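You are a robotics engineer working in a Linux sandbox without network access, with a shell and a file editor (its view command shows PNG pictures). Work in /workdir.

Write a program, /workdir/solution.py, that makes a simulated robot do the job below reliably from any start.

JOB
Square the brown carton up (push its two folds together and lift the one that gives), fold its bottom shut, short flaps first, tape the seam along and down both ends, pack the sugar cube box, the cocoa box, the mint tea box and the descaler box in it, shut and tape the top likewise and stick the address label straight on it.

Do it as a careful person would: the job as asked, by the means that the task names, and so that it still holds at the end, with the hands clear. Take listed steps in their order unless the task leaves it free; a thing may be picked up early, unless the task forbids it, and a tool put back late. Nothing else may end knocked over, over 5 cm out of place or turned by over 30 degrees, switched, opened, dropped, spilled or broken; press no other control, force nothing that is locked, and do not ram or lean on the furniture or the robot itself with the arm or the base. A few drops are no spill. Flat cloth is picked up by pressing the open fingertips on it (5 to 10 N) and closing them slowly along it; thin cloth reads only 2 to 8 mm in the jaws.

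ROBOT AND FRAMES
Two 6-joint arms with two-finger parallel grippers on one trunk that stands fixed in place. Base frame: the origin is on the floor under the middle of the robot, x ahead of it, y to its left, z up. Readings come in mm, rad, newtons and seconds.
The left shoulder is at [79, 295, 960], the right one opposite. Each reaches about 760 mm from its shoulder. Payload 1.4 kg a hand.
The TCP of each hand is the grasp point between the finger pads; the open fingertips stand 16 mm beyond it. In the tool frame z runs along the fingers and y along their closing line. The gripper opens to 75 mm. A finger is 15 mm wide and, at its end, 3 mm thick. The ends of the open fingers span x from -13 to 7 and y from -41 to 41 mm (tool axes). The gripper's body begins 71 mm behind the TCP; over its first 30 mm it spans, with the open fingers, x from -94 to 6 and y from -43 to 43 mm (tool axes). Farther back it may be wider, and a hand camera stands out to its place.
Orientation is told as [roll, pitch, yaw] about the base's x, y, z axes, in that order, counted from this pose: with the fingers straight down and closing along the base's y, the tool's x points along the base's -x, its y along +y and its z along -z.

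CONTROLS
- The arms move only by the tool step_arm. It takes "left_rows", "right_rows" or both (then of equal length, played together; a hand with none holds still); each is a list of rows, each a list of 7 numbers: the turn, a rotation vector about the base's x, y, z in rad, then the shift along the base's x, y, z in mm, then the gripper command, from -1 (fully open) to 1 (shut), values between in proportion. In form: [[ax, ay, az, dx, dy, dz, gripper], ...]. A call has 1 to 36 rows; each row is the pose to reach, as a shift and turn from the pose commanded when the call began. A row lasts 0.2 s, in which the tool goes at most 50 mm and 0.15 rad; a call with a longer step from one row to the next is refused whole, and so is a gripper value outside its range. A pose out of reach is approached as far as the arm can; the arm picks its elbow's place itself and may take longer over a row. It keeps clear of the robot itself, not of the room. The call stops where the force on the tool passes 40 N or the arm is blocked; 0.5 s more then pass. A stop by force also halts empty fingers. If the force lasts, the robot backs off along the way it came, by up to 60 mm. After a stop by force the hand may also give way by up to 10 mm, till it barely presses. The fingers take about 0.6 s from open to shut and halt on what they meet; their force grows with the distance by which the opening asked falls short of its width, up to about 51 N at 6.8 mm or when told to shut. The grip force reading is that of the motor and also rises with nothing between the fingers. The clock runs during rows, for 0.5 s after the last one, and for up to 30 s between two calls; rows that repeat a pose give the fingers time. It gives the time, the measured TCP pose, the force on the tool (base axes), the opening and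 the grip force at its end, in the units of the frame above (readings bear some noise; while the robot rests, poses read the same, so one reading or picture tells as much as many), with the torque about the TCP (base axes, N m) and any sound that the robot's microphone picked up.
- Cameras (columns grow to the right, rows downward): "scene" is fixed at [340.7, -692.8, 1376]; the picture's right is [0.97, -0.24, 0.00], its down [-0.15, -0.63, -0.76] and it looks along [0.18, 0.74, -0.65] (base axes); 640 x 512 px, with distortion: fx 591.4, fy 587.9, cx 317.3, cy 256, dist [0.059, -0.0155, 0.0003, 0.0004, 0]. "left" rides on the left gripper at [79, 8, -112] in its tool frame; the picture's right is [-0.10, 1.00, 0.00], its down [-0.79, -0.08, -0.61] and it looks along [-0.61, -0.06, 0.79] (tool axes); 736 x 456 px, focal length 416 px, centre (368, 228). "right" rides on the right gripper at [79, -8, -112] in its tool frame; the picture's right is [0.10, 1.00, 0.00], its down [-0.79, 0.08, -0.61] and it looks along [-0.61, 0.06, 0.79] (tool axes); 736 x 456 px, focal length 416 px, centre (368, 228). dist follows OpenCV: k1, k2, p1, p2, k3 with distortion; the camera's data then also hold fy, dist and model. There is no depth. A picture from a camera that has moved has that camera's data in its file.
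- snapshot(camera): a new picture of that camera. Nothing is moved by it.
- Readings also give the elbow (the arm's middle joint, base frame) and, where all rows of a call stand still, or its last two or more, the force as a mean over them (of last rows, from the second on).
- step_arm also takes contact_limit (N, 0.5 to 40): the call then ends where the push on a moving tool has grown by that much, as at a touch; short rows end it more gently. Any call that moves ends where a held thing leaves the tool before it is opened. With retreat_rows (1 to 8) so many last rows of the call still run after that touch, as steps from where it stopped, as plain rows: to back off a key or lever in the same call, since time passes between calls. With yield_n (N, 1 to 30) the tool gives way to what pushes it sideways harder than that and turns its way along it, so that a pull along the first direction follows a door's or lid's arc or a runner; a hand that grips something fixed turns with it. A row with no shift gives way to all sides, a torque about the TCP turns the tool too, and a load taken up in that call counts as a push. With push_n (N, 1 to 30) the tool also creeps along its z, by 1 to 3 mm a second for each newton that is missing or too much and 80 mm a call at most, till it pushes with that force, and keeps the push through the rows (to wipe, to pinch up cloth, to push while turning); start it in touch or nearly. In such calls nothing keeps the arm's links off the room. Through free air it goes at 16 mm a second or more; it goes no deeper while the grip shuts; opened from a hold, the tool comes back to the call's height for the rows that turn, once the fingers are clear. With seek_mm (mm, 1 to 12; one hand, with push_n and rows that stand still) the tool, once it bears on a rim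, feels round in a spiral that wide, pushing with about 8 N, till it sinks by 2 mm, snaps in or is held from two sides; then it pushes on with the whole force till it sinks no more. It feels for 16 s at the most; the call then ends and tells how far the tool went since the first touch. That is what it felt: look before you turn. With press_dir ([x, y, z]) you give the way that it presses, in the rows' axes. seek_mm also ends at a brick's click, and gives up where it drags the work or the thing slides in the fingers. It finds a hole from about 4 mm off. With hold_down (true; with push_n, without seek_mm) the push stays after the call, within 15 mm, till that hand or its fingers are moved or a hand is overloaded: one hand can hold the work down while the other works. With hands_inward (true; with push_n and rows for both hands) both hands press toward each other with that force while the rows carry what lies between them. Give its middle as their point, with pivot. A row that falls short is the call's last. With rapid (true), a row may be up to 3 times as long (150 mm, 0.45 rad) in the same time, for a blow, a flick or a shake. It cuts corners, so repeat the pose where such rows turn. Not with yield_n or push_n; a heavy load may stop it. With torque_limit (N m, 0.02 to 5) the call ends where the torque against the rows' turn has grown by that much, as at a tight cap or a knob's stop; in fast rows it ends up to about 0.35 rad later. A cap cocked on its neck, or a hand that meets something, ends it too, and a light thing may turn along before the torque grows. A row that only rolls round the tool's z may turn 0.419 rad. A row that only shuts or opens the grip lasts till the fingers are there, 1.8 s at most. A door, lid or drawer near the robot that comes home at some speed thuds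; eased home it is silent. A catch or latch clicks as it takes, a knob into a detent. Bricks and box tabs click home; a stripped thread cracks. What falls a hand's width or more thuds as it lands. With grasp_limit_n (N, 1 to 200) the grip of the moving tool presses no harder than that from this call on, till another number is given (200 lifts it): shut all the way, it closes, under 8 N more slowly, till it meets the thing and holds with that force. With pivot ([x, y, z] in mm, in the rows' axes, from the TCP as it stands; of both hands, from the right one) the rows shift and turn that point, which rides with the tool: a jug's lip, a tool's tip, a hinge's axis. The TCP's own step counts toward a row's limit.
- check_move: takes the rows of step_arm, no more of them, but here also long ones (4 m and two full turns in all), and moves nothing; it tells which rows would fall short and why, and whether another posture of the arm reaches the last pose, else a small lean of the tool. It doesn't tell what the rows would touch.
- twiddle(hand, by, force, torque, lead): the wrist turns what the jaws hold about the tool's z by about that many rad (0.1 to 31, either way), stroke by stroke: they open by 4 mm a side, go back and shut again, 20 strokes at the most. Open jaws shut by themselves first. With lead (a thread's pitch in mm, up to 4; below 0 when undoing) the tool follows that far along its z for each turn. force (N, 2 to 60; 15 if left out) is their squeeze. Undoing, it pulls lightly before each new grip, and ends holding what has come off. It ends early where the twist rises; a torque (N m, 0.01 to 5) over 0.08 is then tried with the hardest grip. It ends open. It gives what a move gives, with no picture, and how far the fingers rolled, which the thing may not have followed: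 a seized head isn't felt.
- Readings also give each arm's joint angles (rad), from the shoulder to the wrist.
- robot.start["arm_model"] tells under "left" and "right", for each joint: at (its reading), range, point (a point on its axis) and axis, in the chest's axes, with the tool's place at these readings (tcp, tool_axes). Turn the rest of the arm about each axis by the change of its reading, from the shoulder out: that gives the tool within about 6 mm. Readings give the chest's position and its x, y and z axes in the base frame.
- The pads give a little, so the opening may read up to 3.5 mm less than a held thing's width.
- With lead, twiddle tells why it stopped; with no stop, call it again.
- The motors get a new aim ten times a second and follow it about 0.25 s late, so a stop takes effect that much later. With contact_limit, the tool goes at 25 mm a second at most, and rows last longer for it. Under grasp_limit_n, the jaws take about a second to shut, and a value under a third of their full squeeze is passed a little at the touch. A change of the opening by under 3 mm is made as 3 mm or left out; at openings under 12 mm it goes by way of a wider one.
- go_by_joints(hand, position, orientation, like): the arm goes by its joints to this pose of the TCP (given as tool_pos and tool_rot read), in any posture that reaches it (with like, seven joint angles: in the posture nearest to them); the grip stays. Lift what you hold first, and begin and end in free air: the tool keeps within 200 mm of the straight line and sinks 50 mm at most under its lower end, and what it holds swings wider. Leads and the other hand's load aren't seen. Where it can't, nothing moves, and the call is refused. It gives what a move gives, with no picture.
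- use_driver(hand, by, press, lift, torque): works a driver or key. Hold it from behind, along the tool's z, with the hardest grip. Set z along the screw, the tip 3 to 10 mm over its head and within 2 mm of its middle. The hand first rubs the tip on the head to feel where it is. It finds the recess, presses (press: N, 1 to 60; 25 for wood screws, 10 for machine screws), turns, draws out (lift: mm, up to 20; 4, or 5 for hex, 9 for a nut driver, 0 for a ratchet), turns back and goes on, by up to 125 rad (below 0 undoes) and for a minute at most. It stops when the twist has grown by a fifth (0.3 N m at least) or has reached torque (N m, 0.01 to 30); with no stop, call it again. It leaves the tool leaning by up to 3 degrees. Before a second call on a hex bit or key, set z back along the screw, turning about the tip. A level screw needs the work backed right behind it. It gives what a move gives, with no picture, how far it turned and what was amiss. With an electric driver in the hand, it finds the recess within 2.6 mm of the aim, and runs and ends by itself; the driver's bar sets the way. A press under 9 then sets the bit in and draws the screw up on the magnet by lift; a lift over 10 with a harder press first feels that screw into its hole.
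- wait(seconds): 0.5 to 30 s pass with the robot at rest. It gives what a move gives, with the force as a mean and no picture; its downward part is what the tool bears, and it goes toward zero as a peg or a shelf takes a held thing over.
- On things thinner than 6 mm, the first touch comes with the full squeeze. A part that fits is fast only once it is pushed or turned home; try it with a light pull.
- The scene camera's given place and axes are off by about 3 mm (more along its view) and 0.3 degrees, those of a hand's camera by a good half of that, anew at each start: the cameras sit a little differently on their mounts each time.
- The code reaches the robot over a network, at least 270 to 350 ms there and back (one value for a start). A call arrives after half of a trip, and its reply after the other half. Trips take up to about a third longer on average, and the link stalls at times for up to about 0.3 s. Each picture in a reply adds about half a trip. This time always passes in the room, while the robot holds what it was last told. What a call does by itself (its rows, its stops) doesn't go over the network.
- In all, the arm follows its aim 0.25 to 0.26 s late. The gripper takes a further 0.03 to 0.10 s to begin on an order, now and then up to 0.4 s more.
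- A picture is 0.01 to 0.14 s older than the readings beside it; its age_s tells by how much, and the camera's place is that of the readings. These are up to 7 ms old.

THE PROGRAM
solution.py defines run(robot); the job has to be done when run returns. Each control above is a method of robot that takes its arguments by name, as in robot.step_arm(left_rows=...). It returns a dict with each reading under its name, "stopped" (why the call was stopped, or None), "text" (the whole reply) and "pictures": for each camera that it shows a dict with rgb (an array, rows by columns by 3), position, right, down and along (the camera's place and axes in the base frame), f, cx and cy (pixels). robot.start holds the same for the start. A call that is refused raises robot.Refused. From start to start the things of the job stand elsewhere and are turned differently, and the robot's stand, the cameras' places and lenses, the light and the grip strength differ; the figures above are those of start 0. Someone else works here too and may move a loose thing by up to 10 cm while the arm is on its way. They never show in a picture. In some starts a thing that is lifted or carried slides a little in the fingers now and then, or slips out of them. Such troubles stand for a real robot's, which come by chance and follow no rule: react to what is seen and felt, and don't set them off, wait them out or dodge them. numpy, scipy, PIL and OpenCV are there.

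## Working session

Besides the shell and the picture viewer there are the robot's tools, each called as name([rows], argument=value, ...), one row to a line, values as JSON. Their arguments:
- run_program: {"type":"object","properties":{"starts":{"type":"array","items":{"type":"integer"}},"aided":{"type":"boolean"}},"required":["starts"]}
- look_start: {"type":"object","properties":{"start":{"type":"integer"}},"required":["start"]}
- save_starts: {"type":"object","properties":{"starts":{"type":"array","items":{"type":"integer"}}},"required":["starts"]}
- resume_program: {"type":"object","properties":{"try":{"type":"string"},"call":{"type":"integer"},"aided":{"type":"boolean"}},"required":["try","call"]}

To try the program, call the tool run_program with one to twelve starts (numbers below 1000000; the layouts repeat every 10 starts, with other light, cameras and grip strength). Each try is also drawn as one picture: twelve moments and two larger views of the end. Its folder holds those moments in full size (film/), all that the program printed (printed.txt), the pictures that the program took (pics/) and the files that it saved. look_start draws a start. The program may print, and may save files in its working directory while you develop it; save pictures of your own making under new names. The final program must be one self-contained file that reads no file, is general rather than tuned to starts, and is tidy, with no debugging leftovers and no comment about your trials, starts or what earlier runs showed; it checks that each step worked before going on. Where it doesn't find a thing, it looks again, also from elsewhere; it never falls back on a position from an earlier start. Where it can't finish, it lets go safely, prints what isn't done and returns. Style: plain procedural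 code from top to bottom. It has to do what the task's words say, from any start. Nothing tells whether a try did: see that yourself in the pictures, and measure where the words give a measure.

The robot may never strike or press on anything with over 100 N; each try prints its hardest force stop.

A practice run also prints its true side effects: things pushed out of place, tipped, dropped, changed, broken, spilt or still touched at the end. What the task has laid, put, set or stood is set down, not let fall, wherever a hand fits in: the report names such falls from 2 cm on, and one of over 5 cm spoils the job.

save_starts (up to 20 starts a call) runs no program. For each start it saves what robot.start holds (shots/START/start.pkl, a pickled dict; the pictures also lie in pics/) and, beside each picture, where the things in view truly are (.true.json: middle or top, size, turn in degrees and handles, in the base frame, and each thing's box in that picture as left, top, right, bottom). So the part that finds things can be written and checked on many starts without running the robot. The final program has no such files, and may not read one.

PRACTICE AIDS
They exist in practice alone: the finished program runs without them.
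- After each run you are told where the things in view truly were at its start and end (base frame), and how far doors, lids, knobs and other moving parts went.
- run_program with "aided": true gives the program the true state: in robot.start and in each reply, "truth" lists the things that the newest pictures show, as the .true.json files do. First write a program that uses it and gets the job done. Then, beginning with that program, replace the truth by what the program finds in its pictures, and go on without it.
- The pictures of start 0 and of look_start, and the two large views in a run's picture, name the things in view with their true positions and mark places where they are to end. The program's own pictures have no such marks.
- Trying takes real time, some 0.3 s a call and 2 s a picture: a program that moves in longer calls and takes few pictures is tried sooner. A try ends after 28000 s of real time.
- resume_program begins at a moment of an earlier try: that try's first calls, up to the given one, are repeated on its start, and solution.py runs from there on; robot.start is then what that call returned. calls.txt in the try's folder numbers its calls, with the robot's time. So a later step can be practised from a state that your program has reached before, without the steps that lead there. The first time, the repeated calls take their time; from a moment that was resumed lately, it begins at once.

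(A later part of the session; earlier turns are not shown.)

```bash
cd /workdir; for s in 27 25 24 23; do grep -e "^== [02] " -e END runs/096_start$s/dbg.txt | tr '\n' ' '; echo; done; for s in 25 24; do sed -n '/== 2 /,$p' runs/096_start$s/dbg.txt | grep -v -e "^  locate" -e "lack 0" -e "rated 1.00" -e "SEE [a-z]* [a-z]* box" -e "leans" | tr -s ' ' | cut -c1-230 | head -28; done
```

```text
== 0 calibrate 1s 07:28:20 == 2 open the carton 17s 07:29:59 == END 07:49:39 
== 0 calibrate 1s 07:28:20 == 2 open the carton 18s 07:29:58 == END 07:32:23 
== 0 calibrate 1s 07:28:21 == 2 open the carton 17s 07:30:03 == END 07:31:48 
== 0 calibrate 1s 07:28:21 == 2 open the carton 17s 07:29:58 == END 07:50:45 
== 2 open the carton 18s 07:29:58
 best of rated 0.48 @4 open_folds.<locals>.<lambda>
#63 t=126 L [498.1 2.1 855. ] e=[ 0.8 -2.6 0.9] F=[-4.9 3.6 -1.3] w=0.0; 
#64 t=131 R [ 600.7 -377. 854.3] e=[-0.3 -1.2 2.5] F=[-3.6 -0.3 -0.3] w=0.0; 
 carton ['scene'] [-0. 0.] [ 0. -0.] seen 0.55 agree 0.95 doubt 0.3 cover 30140
 SEE carton [ 533. -191. 756.] 106 sk 2 [0 0 0 0 0 0 0 0] err [ 3.6 -0.3 -0.2] -0.0 true sk 2 [0 0 0 0 0 0 0 0] tilt 0
#66 t=134 L [497.5 3.1 781.1] e=[ 0.2 -1.6 3. ] F=[1. 0.3 1.9] w=0.0; R [ 601.8 -376.4 779. ] e=[ 0.8 -0.6 3.2] F=[ 7.3 -2.7 0.8] w=0.0; 
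#67 t=135 L [495.1 5.6 774.5] e=[-2.4 1.1 -3.7] F=[-5.9 3.3 -0.1] w=0.0; R [ 599.6 -375.8 774.7] e=[-1.5 -0. -1.2] F=[-2.8 0. 0.5] w=0.0; 
#68 t=136 L [498.2 3.9 778.1] e=[ 0.8 -0.7 -0.1] F=[ 0. -0.9 0.1] w=0.0; R [ 600.9 -376.2 775.3] e=[-0.2 -0.4 -0.6] F=[-7.5 1.8 0.7] w=0.0; 
#69 t=139 L [494.9 7.3 755.8] e=[ 3. -1.7 2.7] F=[-7.4 4.3 2.5] w=0.0; R [ 599.4 -374.2 764.6] e=[ 9. -0.2 10.6] F=[ 2.9 -0.3 5.5] w=0.0; 
#70 t=141 R [ 602.9 -371.5 769. ] e=[ 2.7 1.4 -1.4] F=[-2. 0. -0.4] w=0.0; 
#71 t=142 R [ 598.6 -372.9 766.8] e=[-1.6 0.1 -3.6] F=[ 7.8 -3. -1.1] w=0.0; 
#72 t=143 R [ 597.7 -371.8 767.1] e=[-2.6 1.2 -3.4] F=[ 4.7 -1.4 -1.9] w=0.0; 
#73 t=144 R [ 600.3 -374.2 772.2] e=[ 0.1 -1.3 1.7] F=[-8.5 3.9 -0.8] w=0.0; 
#74 t=147 L [499.6 -6.2 759.6] e=[-5.6 22.3 -7.8] F=[-3.3 5.6 1.6] w=0.0; R [ 591.6 -357.6 770.7] e=[ 8.9 -25.6 2.1] F=[ 6.8 -6.2 -1.8] w=0.0; 
 folds [-103.9 -1. -4.5] [244.3 -4.4 8.9] 348.4718583649119
#75 t=150 L [495.3 2.6 756.6] e=[-27.8 121.7 -73.3] F=[-1.2 1.1 1. ] w=0.0; R [ 597.2 -364. 769.3] e=[ 68.4 -125.9 -9.5] F=[ 0.5 -0.5 0. ] w=0.0; ['stops so far: 1', 'stopped in row 10 (left hand): the arm was blocked (hand on som
TROUBLE a move was cut short (stopped in row 10 (left hand): the arm was blocked (hand on something outside); the commanded pose is now the measured one) [('open_folds', 780), ('move', 194)]
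#76 t=152 L [496.5 1.6 757.8] e=[ 1.2 -1.1 1.2] F=[ 7.9 -3.6 -0.7] w=0.0; ['stops so far: 1']
#77 t=153 R [ 594.2 -362.5 769.7] e=[-3.2 1.6 0.3] F=[-1. -0.2 -0.9] w=0.0; ['stops so far: 1']
#78 t=154 L [493.8 2.1 756.2] e=[-1.9 0. -0.1] F=[-6.1 3.3 -0.1] w=0.0; R [ 595. -362.5 766.7] e=[ 1.1 -0.1 -2.8] F=[ 7.4 -2.6 0.2] w=0.0; ['stops so far: 1']
#79 t=156 L [487. 12. 793.4] e=[-3.6 -0.6 -6.3] F=[ 3.4 -2.4 -1.9] w=0.0; ['stops so far: 1']
#80 t=158 R [ 576.4 -375.5 803.6] e=[-2.4 1.1 -5.9] F=[ 2.4 -0.3 -1. ] w=0.0; ['stops so far: 1']
#81 t=163 L [247.1 525.6 995.5] e=[-0. -1.9 -1. ] F=[2.3 2.1 1.7] w=0.0; ['stops so far: 1']
#82 t=167 R [ 241. -526.7 1000.7] e=[-0.1 0.1 -1.5] F=[ 1.9 -1.8 2. ] w=0.0; ['stops so far: 1']
 carton ['scene'] [-2.6 7.6] [-0.5 -0.5] seen 1.00 agree 0.99 doubt 0.2 cover 81071
 carton ['scene'] [ 32.4 -28.8] [ 15.6 -29.3] seen 1.00 agree 1.00 doubt 0.2 cover 78307
 carton ['scene'] [-2.5 7.7] [ -0.5 -29.3] seen 1.00 agree 1.00 doubt 0.2 cover 76565
== 2 open the carton 17s 07:30:03
 best of rated 0.46 @44 square_place.<locals>.ratings
#63 t=129 L [400.4 70.5 855.1] e=[-0.7 1.6 0.8] F=[-3.4 2.4 0.1] w=0.0; 
#64 t=133 R [ 404.6 -325.5 856.7] e=[2.1 0.7 2. ] F=[-0.6 -1.2 0.7] w=0.0; 
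 carton ['scene'] [-0.2 -0. ] [-0. -0.4] seen 0.68 agree 0.95 doubt 0.5 cover 44131
 SEE carton [ 405. -129. 756.] 90 sk 2 [0 0 0 0 0 0 0 0] err [-0.4 2. -0.8] 0.2 true sk 2 [0 0 0 0 0 0 0 0] tilt 0
#66 t=136 L [399.4 70. 780. ] e=[-1.6 1. 1.7] F=[0.8 0.7 1.8] w=0.0; R [ 402.2 -324.7 781.4] e=[-0.2 1.5 2.7] F=[ 0.5 -1. 3.4] w=0.0; 
#67 t=137 L [399. 68.8 775.9] e=[-2.1 -0. -2.5] F=[-5.2 2.8 0.1] w=0.0; R [ 401.1 -326.4 777.1] e=[-1.4 -0.2 -1.6] F=[-1.8 0.7 1.9] w=0.0; 
#68 t=138 L [402.3 67.2 777.7] e=[ 1.3 -1.7 -0.6] F=[-2.2 1.6 -0.9] w=0.0; R [ 403.4 -325.7 777.3] e=[ 0.9 0.5 -1.4] F=[ 1.8 -1.6 -1.8] w=0.0; 
#69 t=140 L [398.4 69.5 776.7] e=[-2.8 0.7 -1.6] F=[ 3.4 -1.2 -1.6] w=0.0; R [ 401.7 -325.7 777.6] e=[-0.8 0.4 -1.1] F=[ 1.4 -0.7 -0.6] w=0.0; 
#70 t=142 L [396.4 72.2 762.4] e=[-0.8 0.5 4.7] F=[-3.5 1.4 4.4] w=0.0; R [ 402.5 -325.8 764.2] e=[ 1.4 -0.8 3.6] F=[-0.5 -0.8 4.3] w=0.0; 
#71 t=143 R [ 400.9 -323.3 766.9] e=[-1.8 -0.2 -3.3] F=[ 1.1 -0.4 -2.4] w=0.0; 
#72 t=145 R [ 404.8 -321.9 771. ] e=[2.5 1.3 0.9] F=[ 4.1 -1.4 -1.6] w=0.0; 
#73 t=146 R [ 403.5 -324. 771. ] e=[ 1.1 -0.9 0.9] F=[2. 0.7 0.4] w=0.0; 
#74 t=147 R [ 401.9 -322.9 771.4] e=[-0.5 0.3 1.3] F=[-2.1 1. 0.4] w=0.0; 
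#75 t=150 L [401.5 59. 762.3] e=[-0.7 21.1 -4.8] F=[-2.2 7.2 2.6] w=0.0; R [ 397.4 -312.4 771.7] e=[ -1.4 -20.2 -2.5] F=[ 0.2 -5.8 0.5] w=0.0; 
 folds [-104.9 0.4 -1.9] [250.8 -5.3 7.2] 355.89341586667626
#76 t=152 L [402.2 54.8 765.3] e=[ -4.3 94.7 -43.3] F=[-3.1 20.7 -0.3] w=0.0; R [ 395.8 -307.2 771.4] e=[ 11.8 -83.3 -24.3] F=[ -0.4 -19.6 1.6] w=0.0; 
 folds [-100.5 1. 1.1] [245.4 -6.9 7. ] 346.10927234194236
#77 t=154 L [403.2 53.8 766.2] e=[ -3.2 93.7 -42.3] F=[ 5.1 16.8 -2.4] w=0.0; R [ 399.6 -306.5 790.6] e=[ 15.3 -82.7 -22.8] F=[ -0.8 -18.4 -1.1] w=0.0; 
 folds [-99.5 2.1 2.1] [244.8 -3.1 26.2] 345.20112180955374
#78 t=156 L [402.7 53.1 765.4] e=[ -3.7 92.9 -43.1] F=[ 0.5 17.8 0. ] w=0.0; R [ 399.1 -302.2 813. ] e=[ 14.2 -80.1 -19.8] F=[ -0.1 -17.3 0.9] w=0.0; 
 folds [-98.8 1.6 1.3] [240.5 -3.5 48.5] 342.63442082621174
#79 t=158 L [401.3 57.6 763.7] e=[ -7.5 51.6 -25.2] F=[ 1.2 7. -2.1] w=0.0; R [ 403.7 -297.9 829. ] e=[ 7.7 -40.4 -5.2] F=[ 4.6 -8.1 -1.1] w=0.0; 
#80 t=160 L [401.7 58.7 763.2] e=[ -5.4 36.5 -17.8] F=[2.3 4.1 0.3] w=0.0; R [ 401.9 -285.5 850.3] e=[ 1.6 -29.1 -2.4] F=[ 0.4 -6. -0.1] w=0.0; 
#81 t=161 L [419. 42. 765.8] e=[ -5.3 36.6 -17.8] F=[-6.6 9.8 0. ] w=0.0; R [ 420.8 -281.1 874.8] e=[ 1. -27.5 6.6] F=[-5.8 -6.4 1.6] w=0.0; 
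#82 t=163 L [458.6 13.5 765.4] e=[ -4.2 35.6 -18.5] F=[ 0.3 4.4 -1.2] w=0.0; R [ 459.8 -290.8 890.1] e=[ -1.6 -30. 9.9] F=[-7.5 -4.8 2.3] w=0.0; 
#83 t=165 L [458.1 13.9 764.2] e=[ -5. 30.2 -16.9] F=[-2.6 5. 0. ] w=0.0; R [ 460.6 -263.4 905.5] e=[ -1.7 -31.6 12.5] F=[-5.7 -6.5 3.8] w=0.0; 
```

```bash
cd /workdir && grep -h "blocked" runs/*/dbg.txt runs/*/printed.txt 2>/dev/null | grep "^#" | cut -c1-330 | head -8; sed -n '/== 3 /,$p' runs/096_start24/dbg.txt | grep -v -e "^  locate" -e "lack 0" -e "rated 1.00" -e "SEE [a-z]* [a-z]* box" | tr -s ' ' | cut -c1-300 | head -12; grep -n "blocked" old/*.py NOTES* 2>/dev/null | head; grep -h "^  folds" runs/096_start2[37]/dbg.txt runs/084*/dbg.txt; grep -B1 "^  folds" runs/096_start2[37]/dbg.txt | grep "#" | tr -s ' '| cut -c1-200
```

```text
#69 t=119.2 L [446.2 159.  765.1] e=[ 30.  146.7 -81. ] r=[36.9 -3.7 13.1] F=[ 0.7  2.  -2.4] w=0.0/38.5; R [ 445.1 -217.4  762. ] e=[  29.  -151.8  -68.1] r=[-37.7  -6.8  -6.5] F=[ 0.7 -4.1  3.4] w=0.0/38.4; ['stops so far: 1', 'stopped in row 4 (right hand): the arm was blocked; the commanded pose is now the measured one']
#141 t=244.3 L [487.7 257.  765.2] e=[ 66.2 113.1 -16.7] r=[ 24.  -16.8  -5.9] F=[ 0.5 -0.6 -0.3] w=0.0/41.1; R [349.7 -91.  772.8] e=[ -93.6 -146.8 -107.2] r=[-35.   24.1  -5.4] F=[-0.3 -1.   1.1] w=0.0/38.9; ['stops so far: 1', 'stopped in row 16 (right hand): the arm was blocked (hand on something outside); the commanded pose
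#71 t=135.5 L [365.7 -48.3 778.3] e=[ 64.  -79.4  83.8] r=[-19.9 -14.9   0.8] F=[-1.2 -0.  15.3] w=0.0/41.8; ['stops so far: 1', 'stopped in row 12 (left hand): the arm was blocked; the commanded pose is now the measured one']
#130 t=209.2 L [449.7 159.1 764.5] e=[ -6.3 145.3 -31.8] r=[31.1  2.5  2.7] F=[-0.2 -0.5 -0.1] w=0.0/41.8; R [ 447.6 -215.   772. ] e=[ -10.9 -154.    -9.2] r=[-31.6   3.8  -0.9] F=[-0.4 -1.   1.1] w=0.0/38.5; ['stops so far: 1', 'stopped in row 3 (left hand): the arm was blocked (hand on something outside); the commanded pose i
#178 t=416.3 L [388.8 -33.6 980.9] e=[ 26.6 -41.7  99.1] r=[-16.4 -14.3  -2.4] F=[-1.7  0.8  2.6] w=2.7/53.6; R [ 549.8 -183.2  881.2] e=[ 0.7 -0.1  1.8] r=[ 0.1 -0.1  0.1] F=[ 0.1  0.5 -0.1] w=0.0/42.3; ['stops so far: 1', 'stopped in row 3 (left hand): the arm was blocked; the commanded pose is now the measured one']
#181 t=429.0 L [409.8 -37.7 982.6] e=[ 35.4 -45.6 100.7] r=[-17.2 -13.9  -1.1] F=[-0.7 -0.4  0.4] w=2.7/53.9; R [ 607.5 -174.9  879.5] e=[-1.3 -0.6  0.1] r=[-0.1  0.1 -0. ] F=[-0.3  0.6 -1. ] w=0.0/41.3; ['stops so far: 2', 'stopped in row 8 (left hand): the arm was blocked; the commanded pose is now the measured one']
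#75 t=150 L [495.3   2.6 756.6] e=[-27.8 121.7 -73.3] F=[-1.2  1.1  1. ] w=0.0; R [ 597.2 -364.   769.3] e=[  68.4 -125.9   -9.5] F=[ 0.5 -0.5  0. ] w=0.0; ['stops so far: 1', 'stopped in row 10 (left hand): the arm was blocked (hand on something outside); the commanded pose is now the measured one']
#98 t=202 L [486.9   5.1 755.4] e=[-26.1 116.3 -70.9] F=[-0.7  0.8 -0.7] w=0.0; R [ 581.  -360.5  768.4] e=[  65.6 -123.   -14.2] F=[1.6 0.4 0.7] w=0.0; ['stops so far: 2', 'stopped in row 10 (left hand): the arm was blocked (hand on something outside); the commanded pose is now the measured one']
== 3 square the carton 21s 07:30:44
#90 t=193 L [ 284.7 -119.3 815.7] e=[1.2 1.3 0.1] F=[-0.5 0.1 1. ] w=0.0; 
#91 t=197 R [ 441.9 -360.7 887. ] e=[ 4.1 -1.6 1.2] F=[-8.3 1.1 -0.8] w=0.0; 
 carton ['scene'] [-0. 0.] [ 0. -0.] seen 0.68 agree 0.99 doubt 0.4 cover 28180
 SEE carton [ 459. -162. 792.] 90 sk 31 [0 0 0 0 0 0 0 0] err [ 0.1 0.5 -0.8] 0.5 true sk 31 [0 0 0 0 0 0 0 0] tilt 0
#93 t=200 L [ 314. -121.4 775.6] e=[ 0.5 -0.6 1. ] F=[-1.1 3.9 1.7] w=0.0; R [ 436.7 -360.1 826.9] e=[-1.2 -0.9 1.2] F=[1.3 0.2 2. ] w=0.0; 
#94 t=202 L [ 336.2 -119.9 764.7] e=[-0.3 1. 1. ] F=[-1.6 4.3 3. ] w=0.0; 
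#95 t=204 L [ 334.6 -120.5 761.6] e=[ 21.5 -28.6 48. ] F=[-0.3 -3.1 4.9] w=0.0; ["left hand out of reach, approached as far as the arm can: row 3 (row 3: the arm would meet the robot's body; short by 9.0 mm and 0.035 rad)"]
TROUBLE a move was cut short (out of reach) [('overbend', 799), ('move', 194)]
#96 t=205 L [ 335.4 -120.3 763.4] e=[0.9 0.3 1.9] F=[-0.4 2.3 -0.3] w=0.0; 
#97 t=206 L [ 335.5 -120.4 763.8] e=[ 0.1 -0.2 0.4] F=[ 0.5 -5. -1.5] w=0.0; R [ 434.8 -361.3 825.4] e=[-1.5 -1.7 -1. ] F=[ 2.7 -0.6 -1.3] w=0.0; 
#98 t=208 L [ 304. -107.6 789.2] e=[ 0.3 2.5 -4.5] F=[ 1.8 -3.7 -2.5] w=0.0; 
  folds [-100.9   -9.8   -1.4] [249.9   8.   10. ] 351.40558886648637
  folds [-95.  -10.4   0.5] [244.6  12.7  12. ] 340.58882358851946
  folds [-93.8 -10.9   0.6] [244.1  11.5  28.4] 339.75575449920336
  folds [-91.5 -11.8   0.8] [240.4  11.1  50.8] 336.48519121499754
  folds [-101.1   -9.9   -0.4] [246.5   4.   10. ] 348.0345391858986
  folds [-92.9 -11.3   1.3] [240.1   3.5  10.5] 333.5173564081597
  folds [-92.9 -11.3   1.3] [239.4   0.4  22.7] 333.2257830107997
  folds [-92.9 -11.3   1.3] [234.2   1.   47.7] 330.6816981455354
  folds [-103.1   -1.8    0.5] [245.7   1.    7.4] 348.9038528115295
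  folds [-97.8  -0.    2.2] [241.4   2.1   9.7] 339.33054759471133
runs/096_start23/dbg.txt-#75 t=148 L [474.7 68.3 760.8] e=[ 6.3 20.3 -3. ] F=[-3.7 6.9 1.3] w=0.0; R [ 442.3 -296.6 774.4] e=[ 5.8 -20.7 -2.4] F=[ 1.2 -5.9 -1.6] w=0.0; 
runs/096_start23/dbg.txt-#76 t=150 L [473.3 62.9 762.6] e=[ 34.3 98. -36.4] F=[ 2.7 19.1 0.5] w=0.0; R [ 447.5 -292.3 776.2] e=[ 8.9 -86.7 -24.4] F=[ 1.9 -17.5 -1.4] w=0.0; 
runs/096_start23/dbg.txt-#77 t=152 L [472.6 61.8 762.6] e=[ 33.7 96.8 -36.3] F=[ 0.4 19.1 1.1] w=0.0; R [ 446.5 -291.6 792.7] e=[ 8.8 -85.9 -24.9] F=[ -0.8 -18.1 -0.7] w=0.0; 
runs/096_start23/dbg.txt-#78 t=154 L [471.5 59.8 762.9] e=[ 32.5 94.8 -36.1] F=[ 1.4 19. 0.5] w=0.0; R [ 446.7 -287.9 815.1] e=[ 9.4 -83.9 -21.2] F=[ -2.2 -17.9 0.9] w=0.0; 
runs/096_start27/dbg.txt-#75 t=150 L [556.8 71.5 762.2] e=[ 8.9 23.4 2.8] F=[-6.7 7.3 4. ] w=0.0; R [ 523.4 -290.2 774.3] e=[ 3.1 -20.5 -0.1] F=[ 2. -5. -0.8] w=0.0; 
runs/096_start27/dbg.txt-#76 t=153 L [554.3 63.9 763.9] e=[ 44.5 107. -24.9] F=[-4.7 20.4 3. ] w=0.0; R [ 523.8 -284. 774.8] e=[ 5.4 -96.4 -23.2] F=[ -6.8 -18.6 0.6] w=0.0; 
runs/096_start27/dbg.txt-#77 t=155 L [554.3 63.9 763.9] e=[ 44.5 107. -24.9] F=[-3.7 21.3 2.7] w=0.0; R [ 521.1 -282.9 787.1] e=[ 3.7 -95. -26.9] F=[ -1.9 -17.7 -2.2] w=0.0; 
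runs/096_start27/dbg.txt-#78 t=157 L [554.3 63.9 763.9] e=[ 44.5 107. -24.9] F=[-4.5 20.4 2.9] w=0.0; R [ 522.4 -277.9 812. ] e=[ 5.7 -91.6 -19.5] F=[ -1.2 -17.3 -0.1] w=0.0; 
```

```bash
cd /workdir && wc -l core.py sight.py steps.py main.py dev.py exp.py && ls runs | tail -8 && cat exp.py && cat brief.sh
```

```text
  295 core.py
  395 sight.py
  470 steps.py
   59 main.py
   57 dev.py
   14 exp.py
 1290 total
092_start12
093_start12
094_start12
095_start12
096_start23
096_start24
096_start25
096_start27
RESUME=None; LAST=99; RETRY=1
def run(robot):
    DEV.keep=1; first=0
    try:
        if RESUME: load(robot,RESUME); first=int(RESUME.split('_')[-1])+1
        else: begin(Spy(robot))
        for i,(name,step,*args) in list(enumerate(JOB))[first:LAST+1]:
            DEV.stage=i; log('==',i,name,'%.0fs'%time.process_time(),time.strftime('%H:%M:%S'))
            if not RETRY: step(*args)
            elif not attempt(name,step,args): break
            save(str(i))
        log('== END',time.strftime('%H:%M:%S'))
    except Exception: log(traceback.format_exc(limit=-4))
    dump()
# the log without calls and plain ratings
D=${2:-$(ls -dt runs/*/ | head -1)}; echo $D
grep -v -e '^#.*; $' -e 'best of rated 1.00' -e '^SAVED' -e '^  locate' -e '^  adjust' -e 'lack 0$' -e '^  errors' $D/dbg.txt | tr -s ' ' | cut -c1-${1:-200}
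```

```bash
cd /workdir && cat core.py
```

```text
"""Make up the brown carton, pack the four boxes in it, tape it shut and label it.

Lengths are in mm, angles in rad and forces in N. Poses are 4 x 4 matrices in the base frame.
"""
from functools import lru_cache
from itertools import product
from types import SimpleNamespace
import cv2
import numpy as np
from scipy.optimize import least_squares
from scipy.sparse.csgraph import dijkstra
from scipy.spatial import ConvexHull
from scipy.spatial.distance import cdist
from scipy.spatial.transform import Rotation

# All that the program knows of the robot and of the things on the table.
G=SimpleNamespace()
class Trouble(Exception):
    """A step has not gone as it should."""
def require(condition,complaint):
    if not condition: raise Trouble(complaint)

#### Geometry
PI=np.pi
EX,EY,EZ=np.eye(3)
TABLE=750.
CORNERS=np.array(list(product((0.,1.),repeat=3)))
rad=np.radians
norm=np.linalg.norm
def rot(v): return cv2.Rodrigues(np.asarray(v,float))[0]
def rotvec(R): return Rotation.from_matrix(R).as_rotvec()
def Rx(a):
    c,s=np.cos(a),np.sin(a); return np.array([[1,0,0],[0,c,-s],[0,s,c]])
def Ry(a):
    c,s=np.cos(a),np.sin(a); return np.array([[c,0,s],[0,1,0],[-s,0,c]])
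def Rz(a):
    c,s=np.cos(a),np.sin(a); return np.array([[c,-s,0],[s,c,0],[0,0,1]])
def unit(v): return np.asarray(v,float)/norm(v)
def azimuth(v): return np.arctan2(v[1],v[0])
def pose(place,R=np.eye(3)):
    M=np.eye(4); M[:3,:3]=R; M[:3,3]=place; return M
def inv(M): return pose(-M[:3,:3].T@M[:3,3],M[:3,:3].T)
def ap(M,points):
    """Apply a pose to points."""
    return np.asarray(points,float)@M[:3,:3].T+M[:3,3]
def shift(M,d): return pose(M[:3,3]+d,M[:3,:3])
def nudge(x):
    """Small pose change from a shift and a turn, the turn in mm on a lever of 200 mm."""
    return pose(x[:3],rot(np.asarray(x[3:6])/200))
def slid(M,dx,dy,turn=0.,about=(0,0,0)):
    """M slid on the table and turned about the upright through one of its own points."""
    p=ap(M,about); return pose(p+[dx,dy,0],Rz(turn))@pose(-p)@M
def blend(A,B,t): return pose(A[:3,3]+(B[:3,3]-A[:3,3])*t,rot(rotvec(B[:3,:3]@A[:3,:3].T)*t)@A[:3,:3])
def apart(A,B):
    """Distance and angle between two poses."""
    return norm(B[:3,3]-A[:3,3]),norm(rotvec(B[:3,:3]@A[:3,:3].T))
def alike(A,B,distance,angle): return all(np.less(apart(A,B),(distance,angle)))
def slab(corner,a,b,c): return corner+CORNERS@np.array([a,b,c])
def block(low,high): return low+CORNERS*np.subtract(high,low)
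def cloud(slabs,step=12.):
    """Points that fill these slabs."""
    points=[]
    for s in slabs:
        sides=s[[4,2,1]]-s[0]
        grid=np.meshgrid(*[np.linspace(0,1,int(norm(v)/step)+2) if norm(v)>5 else [0.5] for v in sides])
        points.append(s[0]+np.reshape(grid,(3,-1)).T@sides)
    return np.concatenate(points)
def slab_gap(points,slabs):
    """Least distance from the points to the slabs; below zero inside one."""
    gaps=[]
    for s in slabs:
        sides=s[[4,2,1]]-s[0]; size=norm(sides,axis=1); d=abs((points-s.mean(0))@sides.T/size)-size/2
        gaps.append((norm(np.maximum(d,0),axis=1)+np.minimum(d.max(1),0)).min())
    return min(gaps)

#### The arms
SIDE={'left':1.,'right':-1.}
OTHER={'left':'right','right':'left'}
DOWN=np.diag([-1.,1,-1])
LIMITS=np.array([[-2.583,3.019],[-1.536,2.059],[0.45,3.054],[-1.536,1.536],[0.035,3.107],[-2.059,2.059]])
# Joint stiffness in N m per rad, and how far friction holds each joint behind its aim.
STIFFNESS=np.array([80,80,80,10,10,10.])
FRICTION=np.array([4,11,9,10,9,7])/1000
# The middle of the fingertips, and their edge on the camera's side, in the tool frame.
TIP=np.array([-3,0,16.])
NAIL=np.array([7,0,16.])
def shoulder(h): return np.array([60,300*SIDE[h],960.])
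def chain(h,q):
    """Nominal tool pose, and the places of the joints and of the wrist motor."""
    s=-SIDE[h]; R=Rz(s*q[0]); joints=[shoulder(h)+R@[20,0,0]]
    for angle,link in zip(q[1:4],([0,0,264],[-60,0,245],[0,0,74])):
        R=R@Ry(angle); joints.append(joints[-1]+R@link)
    joints.append(joints[-1]-R[:,0]*52); R=R@Rx(s*(q[4]-PI/2))@Rz(s*q[5])
    return pose(joints[3]+R@[44,0,166.3],R),joints
def forward(h,q): return chain(h,q)[0]
def inverse(h,M):
    """Nominal joint angles for a tool pose, or None."""
    s=-SIDE[h]; wrist=ap(M,[-44,0,-166.3])-shoulder(h); swing=azimuth(wrist); R=Rz(-swing)@M[:3,:3]
    pitch=(np.arctan2(R[0,2],R[2,2])+0.5)%(2*PI)-0.5; lean=-np.arcsin(np.clip(R[1,2],-1,1))
    roll=azimuth(((Ry(pitch)@Rx(lean)).T@R)[:,0])
    r=np.hypot(wrist[0],wrist[1])-20-74*np.sin(pitch); z=wrist[2]-74*np.cos(pitch); forearm=np.hypot(245,60)
    c=(r*r+z*z-264**2-forearm**2)/(2*264*forearm)
    if abs(c)>1: return None
    bend=np.arccos(c); upper=np.arctan2(r,z)-np.arctan2(forearm*np.sin(bend),264+forearm*c); elbow=bend+np.arctan2(60,245)
    return np.array([s*swing,upper,elbow,pitch-upper-elbow,PI/2+s*lean,s*roll])
def posed(h,q,errors=None):
    """True tool pose at these joint readings."""
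    e=G.errors[h] if errors is None else errors
    return pose(shoulder(h))@nudge(e[6:12])@pose(-shoulder(h))@forward(h,q+e[:6]/200)
def angles(h,M):
    """Joint readings at which the tool truly has this pose, or None."""
    e=G.errors[h]; q=inverse(h,pose(shoulder(h))@inv(nudge(e[6:12]))@pose(-shoulder(h))@M)
    return None if q is None else q-e[:6]/200
def room(h,*poses):
    """How far the joints stay from their limits, and the hand's camera from the trunk, in these poses; below zero out of reach."""
    least=9.
    for M in poses:
        q=angles(h,M)
        if q is None: return -1.
        camera=ap(M,[80,0,-114]); trunk=max(camera[0]-185,abs(camera[1])-350,camera[2]-990)
        least=min(least,(q-LIMITS[:,0]).min(),(LIMITS[:,1]-q).min(),trunk/100)
    return least
def toward(h,M,d):
    """M shifted by d, or by as much of that as the arm can reach."""
    return next((shift(M,d*t) for t in np.linspace(1,0.1,10) if room(h,shift(M,d*t))>0.03),M)
def jacobian(h,q,point):
    """Metres that a point of the tool goes for each rad of each joint."""
    moved=np.array([ap(forward(h,q+d),point) for d in np.eye(6)*1e-5])
    return (moved-ap(forward(h,q),point)).T*100
def press(h,M,force,point=TIP):
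    """The aim that makes the soft arm push with this force while its tool is held at M."""
    q=angles(h,M)
    if q is None or not np.any(force): return M
    return posed(h,q+jacobian(h,q,point).T@force/STIFFNESS)
def facing(heading,tilt,roll=0.):
    """Tool axes with the fingers tilted from straight down toward a heading."""
    return Rz(heading)@Ry(-tilt)@Rz(roll)@DOWN
def tip(place,R,point=TIP):
    """Tool pose that puts a point of the tool at a place."""
    return pose(place-R@point,R)
def touch(place,normal,R):
    """Tool pose whose shut fingertips just reach a surface."""
    m=abs(R.T@normal); return tip(place+normal*(m[0]*10+m[1]*3.3),R)
def reading(h): return pose(G.last[h+'_tool_pos'],Rotation.from_euler('xyz',G.last[h+'_tool_rot']).as_matrix()@DOWN)
def joints(h): return np.delete(G.last[h+'_joint angles'],2)
def here(h): return posed(h,joints(h))
def width(h): return G.last[h+'_gripper_width']

#### Moving
def forget_aim(h):
    """Take the arm's present pose for its aim."""
    G.sent[h]=reading(h); G.q[h]=joints(h); G.aim[h]=here(h); G.lag[h]=np.zeros(6); G.trim[h]=np.zeros(6)
def command(h,M):
    """The pose to send so that the tool truly gets to M, against joint friction and its load."""
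    q=angles(h,M); require(q is not None,f'a pose is out of reach of the {h} arm')
    G.lag[h]=np.clip(G.lag[h]+4*(q-G.q[h]),-FRICTION,FRICTION); G.q[h]=q
    weight,centre=G.weight[h]; sag=jacobian(h,q,centre)[2]*weight/STIFFNESS if weight else 0
    return forward(h,q+G.lag[h]+G.trim[h]+sag)
def steps(A,B,stride,turn): return max(1,int(np.ceil(max(np.divide(apart(A,B),(stride,turn))))))
def play(paths,openings={},**options):
    """Send the hands through these poses, one a row, with these openings."""
    rows={h:[] for h in paths}; sent=dict(G.sent); count=len(next(iter(paths.values())))
    widths={h:np.broadcast_to(openings.get(h,G.opening[h]),count) for h in paths}
    for i in range(count):
        new={h:command(h,path[i]) for h,path in paths.items()}; n=max(steps(sent[h],new[h],48,0.145) for h in paths)
        for h in paths:
            rows[h]+=[(blend(sent[h],new[h],(j+1)/n),widths[h][i]) for j in range(n)]; G.aim[h]=paths[h][i]
        sent.update(new)
    for i in range(0,len(next(iter(rows.values()))),36):
        call={}
        for h in paths:
            A=G.sent[h]; part=rows[h][i:i+36]; G.sent[h],G.opening[h]=part[-1]
            call[h+'_rows']=[np.r_[rotvec(M[:3,:3]@A[:3,:3].T),M[:3,3]-A[:3,3],1-w/37.5].round(5).tolist() for M,w in part]
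        G.last=G.robot.step_arm(**call,**options); G.heard+=G.last['text'].partition('heard:')[2].partition('\n')[0]
        if G.last['stopped'] or 'out of reach' in G.last['text']:
            for h in paths: forget_aim(h); G.adrift.add(h)
            raise Trouble(f"a move was cut short ({G.last['stopped'] or 'out of reach'})")
def listen():
    """The sounds that have been heard since this was last asked."""
    sounds,G.heard=G.heard,''; return sounds
def anchor(h):
    """Make the arm's aim known again after a move that was cut short."""
    M=forward(h,G.q[h]); turn=Rotation.from_matrix(M[:3,:3]@DOWN).as_euler('xyz'); G.adrift.discard(h)
    try: G.last=G.robot.go_by_joints(hand=h,position=M[:3,3].tolist(),orientation=turn.tolist())
    except G.robot.Refused: return
    G.sent[h]=M; G.lag[h]=np.zeros(6); G.trim[h]=np.zeros(6)
def move(stride,turn=None,hold=0,openings={},**goals):
    """Go straight through a pose or a list of poses for each hand, by at most stride and turn a row."""
    goals={h:[G.aim[h]]+(way if isinstance(way,list) else [way]) for h,way in goals.items()}
    paths={h:[] for h in goals}; turn=turn or min(0.13,stride*0.005)
    for k in range(1,len(next(iter(goals.values())))):
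        n=max(steps(way[k-1],way[k],stride,turn) for way in goals.values())
        for h,way in goals.items(): paths[h]+=[blend(way[k-1],way[k],(i+1)/n) for i in range(n)]
    play({h:path+path[-1:]*hold for h,path in paths.items()},openings)
def miss(h,point=TIP):
    """From where a point of the tool should be to where it is."""
    return ap(here(h),point)-ap(G.aim[h],point)
def settle(*hands,within=1.5,point=TIP):
    """In free air, take out what the hands are off their aims."""
    for _ in range(3):
        off=[h for h in hands if norm(miss(h,point))>within or apart(here(h),G.aim[h])[1]>within*0.012]
        if not off: return
        for h in off:
            error=G.q[h]-joints(h); lag=np.where(abs(error)>0.003,np.sign(error)*FRICTION,G.lag[h]); onward=lag*G.lag[h]>0
            G.trim[h]=np.clip(G.trim[h]+np.where(onward,error,error/2),-0.06,0.06); G.lag[h]=np.where(onward,G.lag[h],lag*0.6)
        play({h:[G.aim[h]]*2 for h in off})
def grip(h,opening,**options): play({h:[G.aim[h]]*5},{h:opening},**options)
def wait(seconds): G.last=G.robot.wait(seconds=seconds)

#### Keeping clear
FINGER=np.array([(7,0,16),(-13,0,16),(7,3.5,16),(-13,3.5,16),(7,0,-71),(7,23,-62),(7,23,-71),(7,6,-8),(-62,0,-48),(-62,0,-71),(-62,23,-62),(-62,23,-71)],float)
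HAND_BALLS=np.array([(-3,0,0,12),(-22,0,-42,36),(-44,0,-85,62),(-44,0,-150,38),(-44,0,-205,42),(80,0,-114,28),(30,0,-158,14)],float)
TRUNK=block((98,-280,760),(102,280,920))
def hand_parts(w):
    """Convex pieces of a hand that is open by w: fingers, their slides, body, motor, camera, bracket and wrist."""
    parts=[FINGER*[1,s,1]+[0,s*w/2,0] for s in(1,-1)]
    for s in(1,-1): parts+=[block((-96,s*w/2,-72),(-36,s*(w/2+24),-50)),block((-36,s*(w/2+23),-80),(8,s*(w/2-39),-62))]
    parts+=[block((-94,-43,-101),(6,43,-71)),block((-76,-32,-240),(-12,32,-100)),block((62,-24,-132),(98,24,-96))]
    return parts+[slab(np.array([-12,-6,-198]),(82,0,65),(0,12,0),(0,0,16)),block((-84,-45,-290),(-4,45,-200))]
@lru_cache(None)
def hand_planes(w): return [np.unique(ConvexHull(part).equations.round(4),axis=0) for part in hand_parts(w)]
def hand_gaps(M,w,points):
    """How far each point is from a hand, up to 99."""
    local=ap(inv(M),points); gaps=np.full(len(points),99.); near=np.flatnonzero((abs(local-[0,0,-135])<[150,110,205]).all(1))
    for planes in hand_planes(round(w)): gaps[near]=np.minimum(gaps[near],(local[near]@planes[:,:3].T+planes[:,3]).max(1))
    return gaps
def hand_height(M,w):
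    """Height over the table of a hand's lowest part, the fingers aside."""
    return ap(M,np.concatenate(hand_parts(w)[2:]))[:,2].min()-TABLE
def carried(h,M): return np.c_[ap(M,G.load[h][:,:3]),G.load[h][:,3]]
def links(h,q):
    """Balls (centre, radius) round the links of an arm."""
    at=chain(h,q)[1]; centres=[a+(b-a)*t for a,b,n in zip(at,at[1:],(5,5,1,1)) for t in np.arange(1,n+1)/n]
    return np.c_[centres,(40,40,40,40,56,40,40,40,40,40,42,36)]
def arm_balls(h,q,w):
    M=posed(h,q); hand=np.c_[ap(M,HAND_BALLS[:,:3]),HAND_BALLS[:,3]]; hand[:2,3]+=w/2
    return np.r_[hand,links(h,q),carried(h,M)]
def obstacles():
    """Points of all that the arms must keep clear of, and where each thing's points begin."""
    groups=[cloud(solids(name),15) for name in G.things]+[cloud([TRUNK],25)]
    if G.carton: groups.append(cloud(panels(G.carton)))
    return np.concatenate(groups),np.cumsum([0]+[len(g) for g in groups[:-1]])
def clearances(h,q,w,things):
    """Distances of an arm and its load from each thing, from the table and from the other arm."""
    points,first=things; M=posed(h,q); load=carried(h,M); balls=np.r_[links(h,q),load]
    gaps=np.minimum((cdist(points,balls[:,:3])-balls[:,3]).min(1),hand_gaps(M,w,points))
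    height=(load[:,2]-load[:,3]-TABLE+5).min(initial=hand_height(M,w))
    own=arm_balls(h,q,w); other=arm_balls(OTHER[h],G.q[OTHER[h]],width(OTHER[h]))
    return np.r_[np.minimum.reduceat(gaps,first),height,(cdist(own[:,:3],other[:,:3])-own[:,3:]-other[:,3]).min()]
def route(h,goal,w):
    """Joint angles to pass through on the way to a pose, by a lazy search over lifted and backed-off postures."""
    things=obstacles(); ends=[G.q[h],angles(h,goal)]; given=[clearances(h,q,w,things) for q in ends]
    def lack(q):
        """By how much a posture comes too near to something; near the ends of the way, their own gaps must do."""
        need=np.minimum(28,np.min([gaps+50*abs(q-end).max() for gaps,end in zip(given,ends)],0))-3
        return (need-clearances(h,q,w,things)).max()
    def toll(a,b):
        worst=0.
        for q in np.linspace(a,b,int(abs(a-b).max()/0.04)+2)[1:]:
            worst=max(worst,lack(q))
            if worst>25: break
        return (worst/7)**2
    if toll(*ends)<0.05: return np.array(ends)
    random=np.random.default_rng(0); stops=[]
    for M in(G.aim[h],goal):
        inward=unit((shoulder(h)-M[:3,3])*[1,1,0])
        for back,up,near in((40,0,0),(90,0,0),(0,50,0),(0,110,0),(0,180,0),(50,60,0),(80,130,0),(0,80,60),(0,160,80)):
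            stops.append(shift(M,-M[:3,2]*back+EZ*up+inward*near))
    for _ in range(70):
        place=random.uniform([250,-80,930],[520,420,1130])*[1,SIDE[h],1]
        stops.append(pose(place,facing(*random.uniform([-1.2,0,-1.2],[0.4,1.2,1.2])*[SIDE[h],1,1])))
    nodes=np.array(ends+[q for q in(angles(h,M) for M in stops if room(h,M)>0.06) if lack(q)<3])
    cost=cdist(nodes,nodes,'chebyshev')+0.05; known=np.zeros(cost.shape,bool)
    while True:
        onward=dijkstra(cost+1e3*~known*(known.sum()>240),indices=1,return_predecessors=True)[1]; way=[0]
        while way[-1]!=1: way.append(onward[way[-1]])
        new=[edge for edge in zip(way,way[1:]) if not known[edge]]
        if not new: break
        i,j=new[-1 if 1 in new[-1] else 0]; known[i,j]=known[j,i]=True; cost[i,j]=cost[j,i]=cost[i,j]+toll(nodes[i],nodes[j])
    log('  route',h,len(way)-2,known.sum()//2,'lack %.0f'%(7*max(toll(nodes[i],nodes[j]) for i,j in zip(way,way[1:]))**.5),worst_lack(h,nodes[way],w,things,given,ends))
    return nodes[way]
def travel(openings={},**goals):
    """Take each hand in turn to its pose, round all that is in the way."""
    for h,M in goals.items():
        require(room(h,M)>0,f'a pose is out of reach of the {h} arm')
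        if h in G.adrift: anchor(h)
        opening=openings.get(h,G.opening[h]); way=route(h,M,max(width(h),opening)); path=[]
        for a,b in zip(way,way[1:]):
            leg=[posed(h,a),posed(h,b)]
            while max(steps(A,B,42,0.13) for A,B in zip(leg,leg[1:]))>1:
                leg=[posed(h,q) for q in np.linspace(a,b,len(leg)+1+len(leg)//6)]
            path+=leg[1:]+leg[-1:]
        half=len(path)//2; path+=path[-1:]*max(0,4-half)
        play({h:path},{h:[G.opening[h]]*half+[opening]*(len(path)-half)})
def park(*hands): travel(**{h:posed(h,G.park[h]) for h in hands or SIDE if abs(G.q[h]-G.park[h]).max()>0.01})
```

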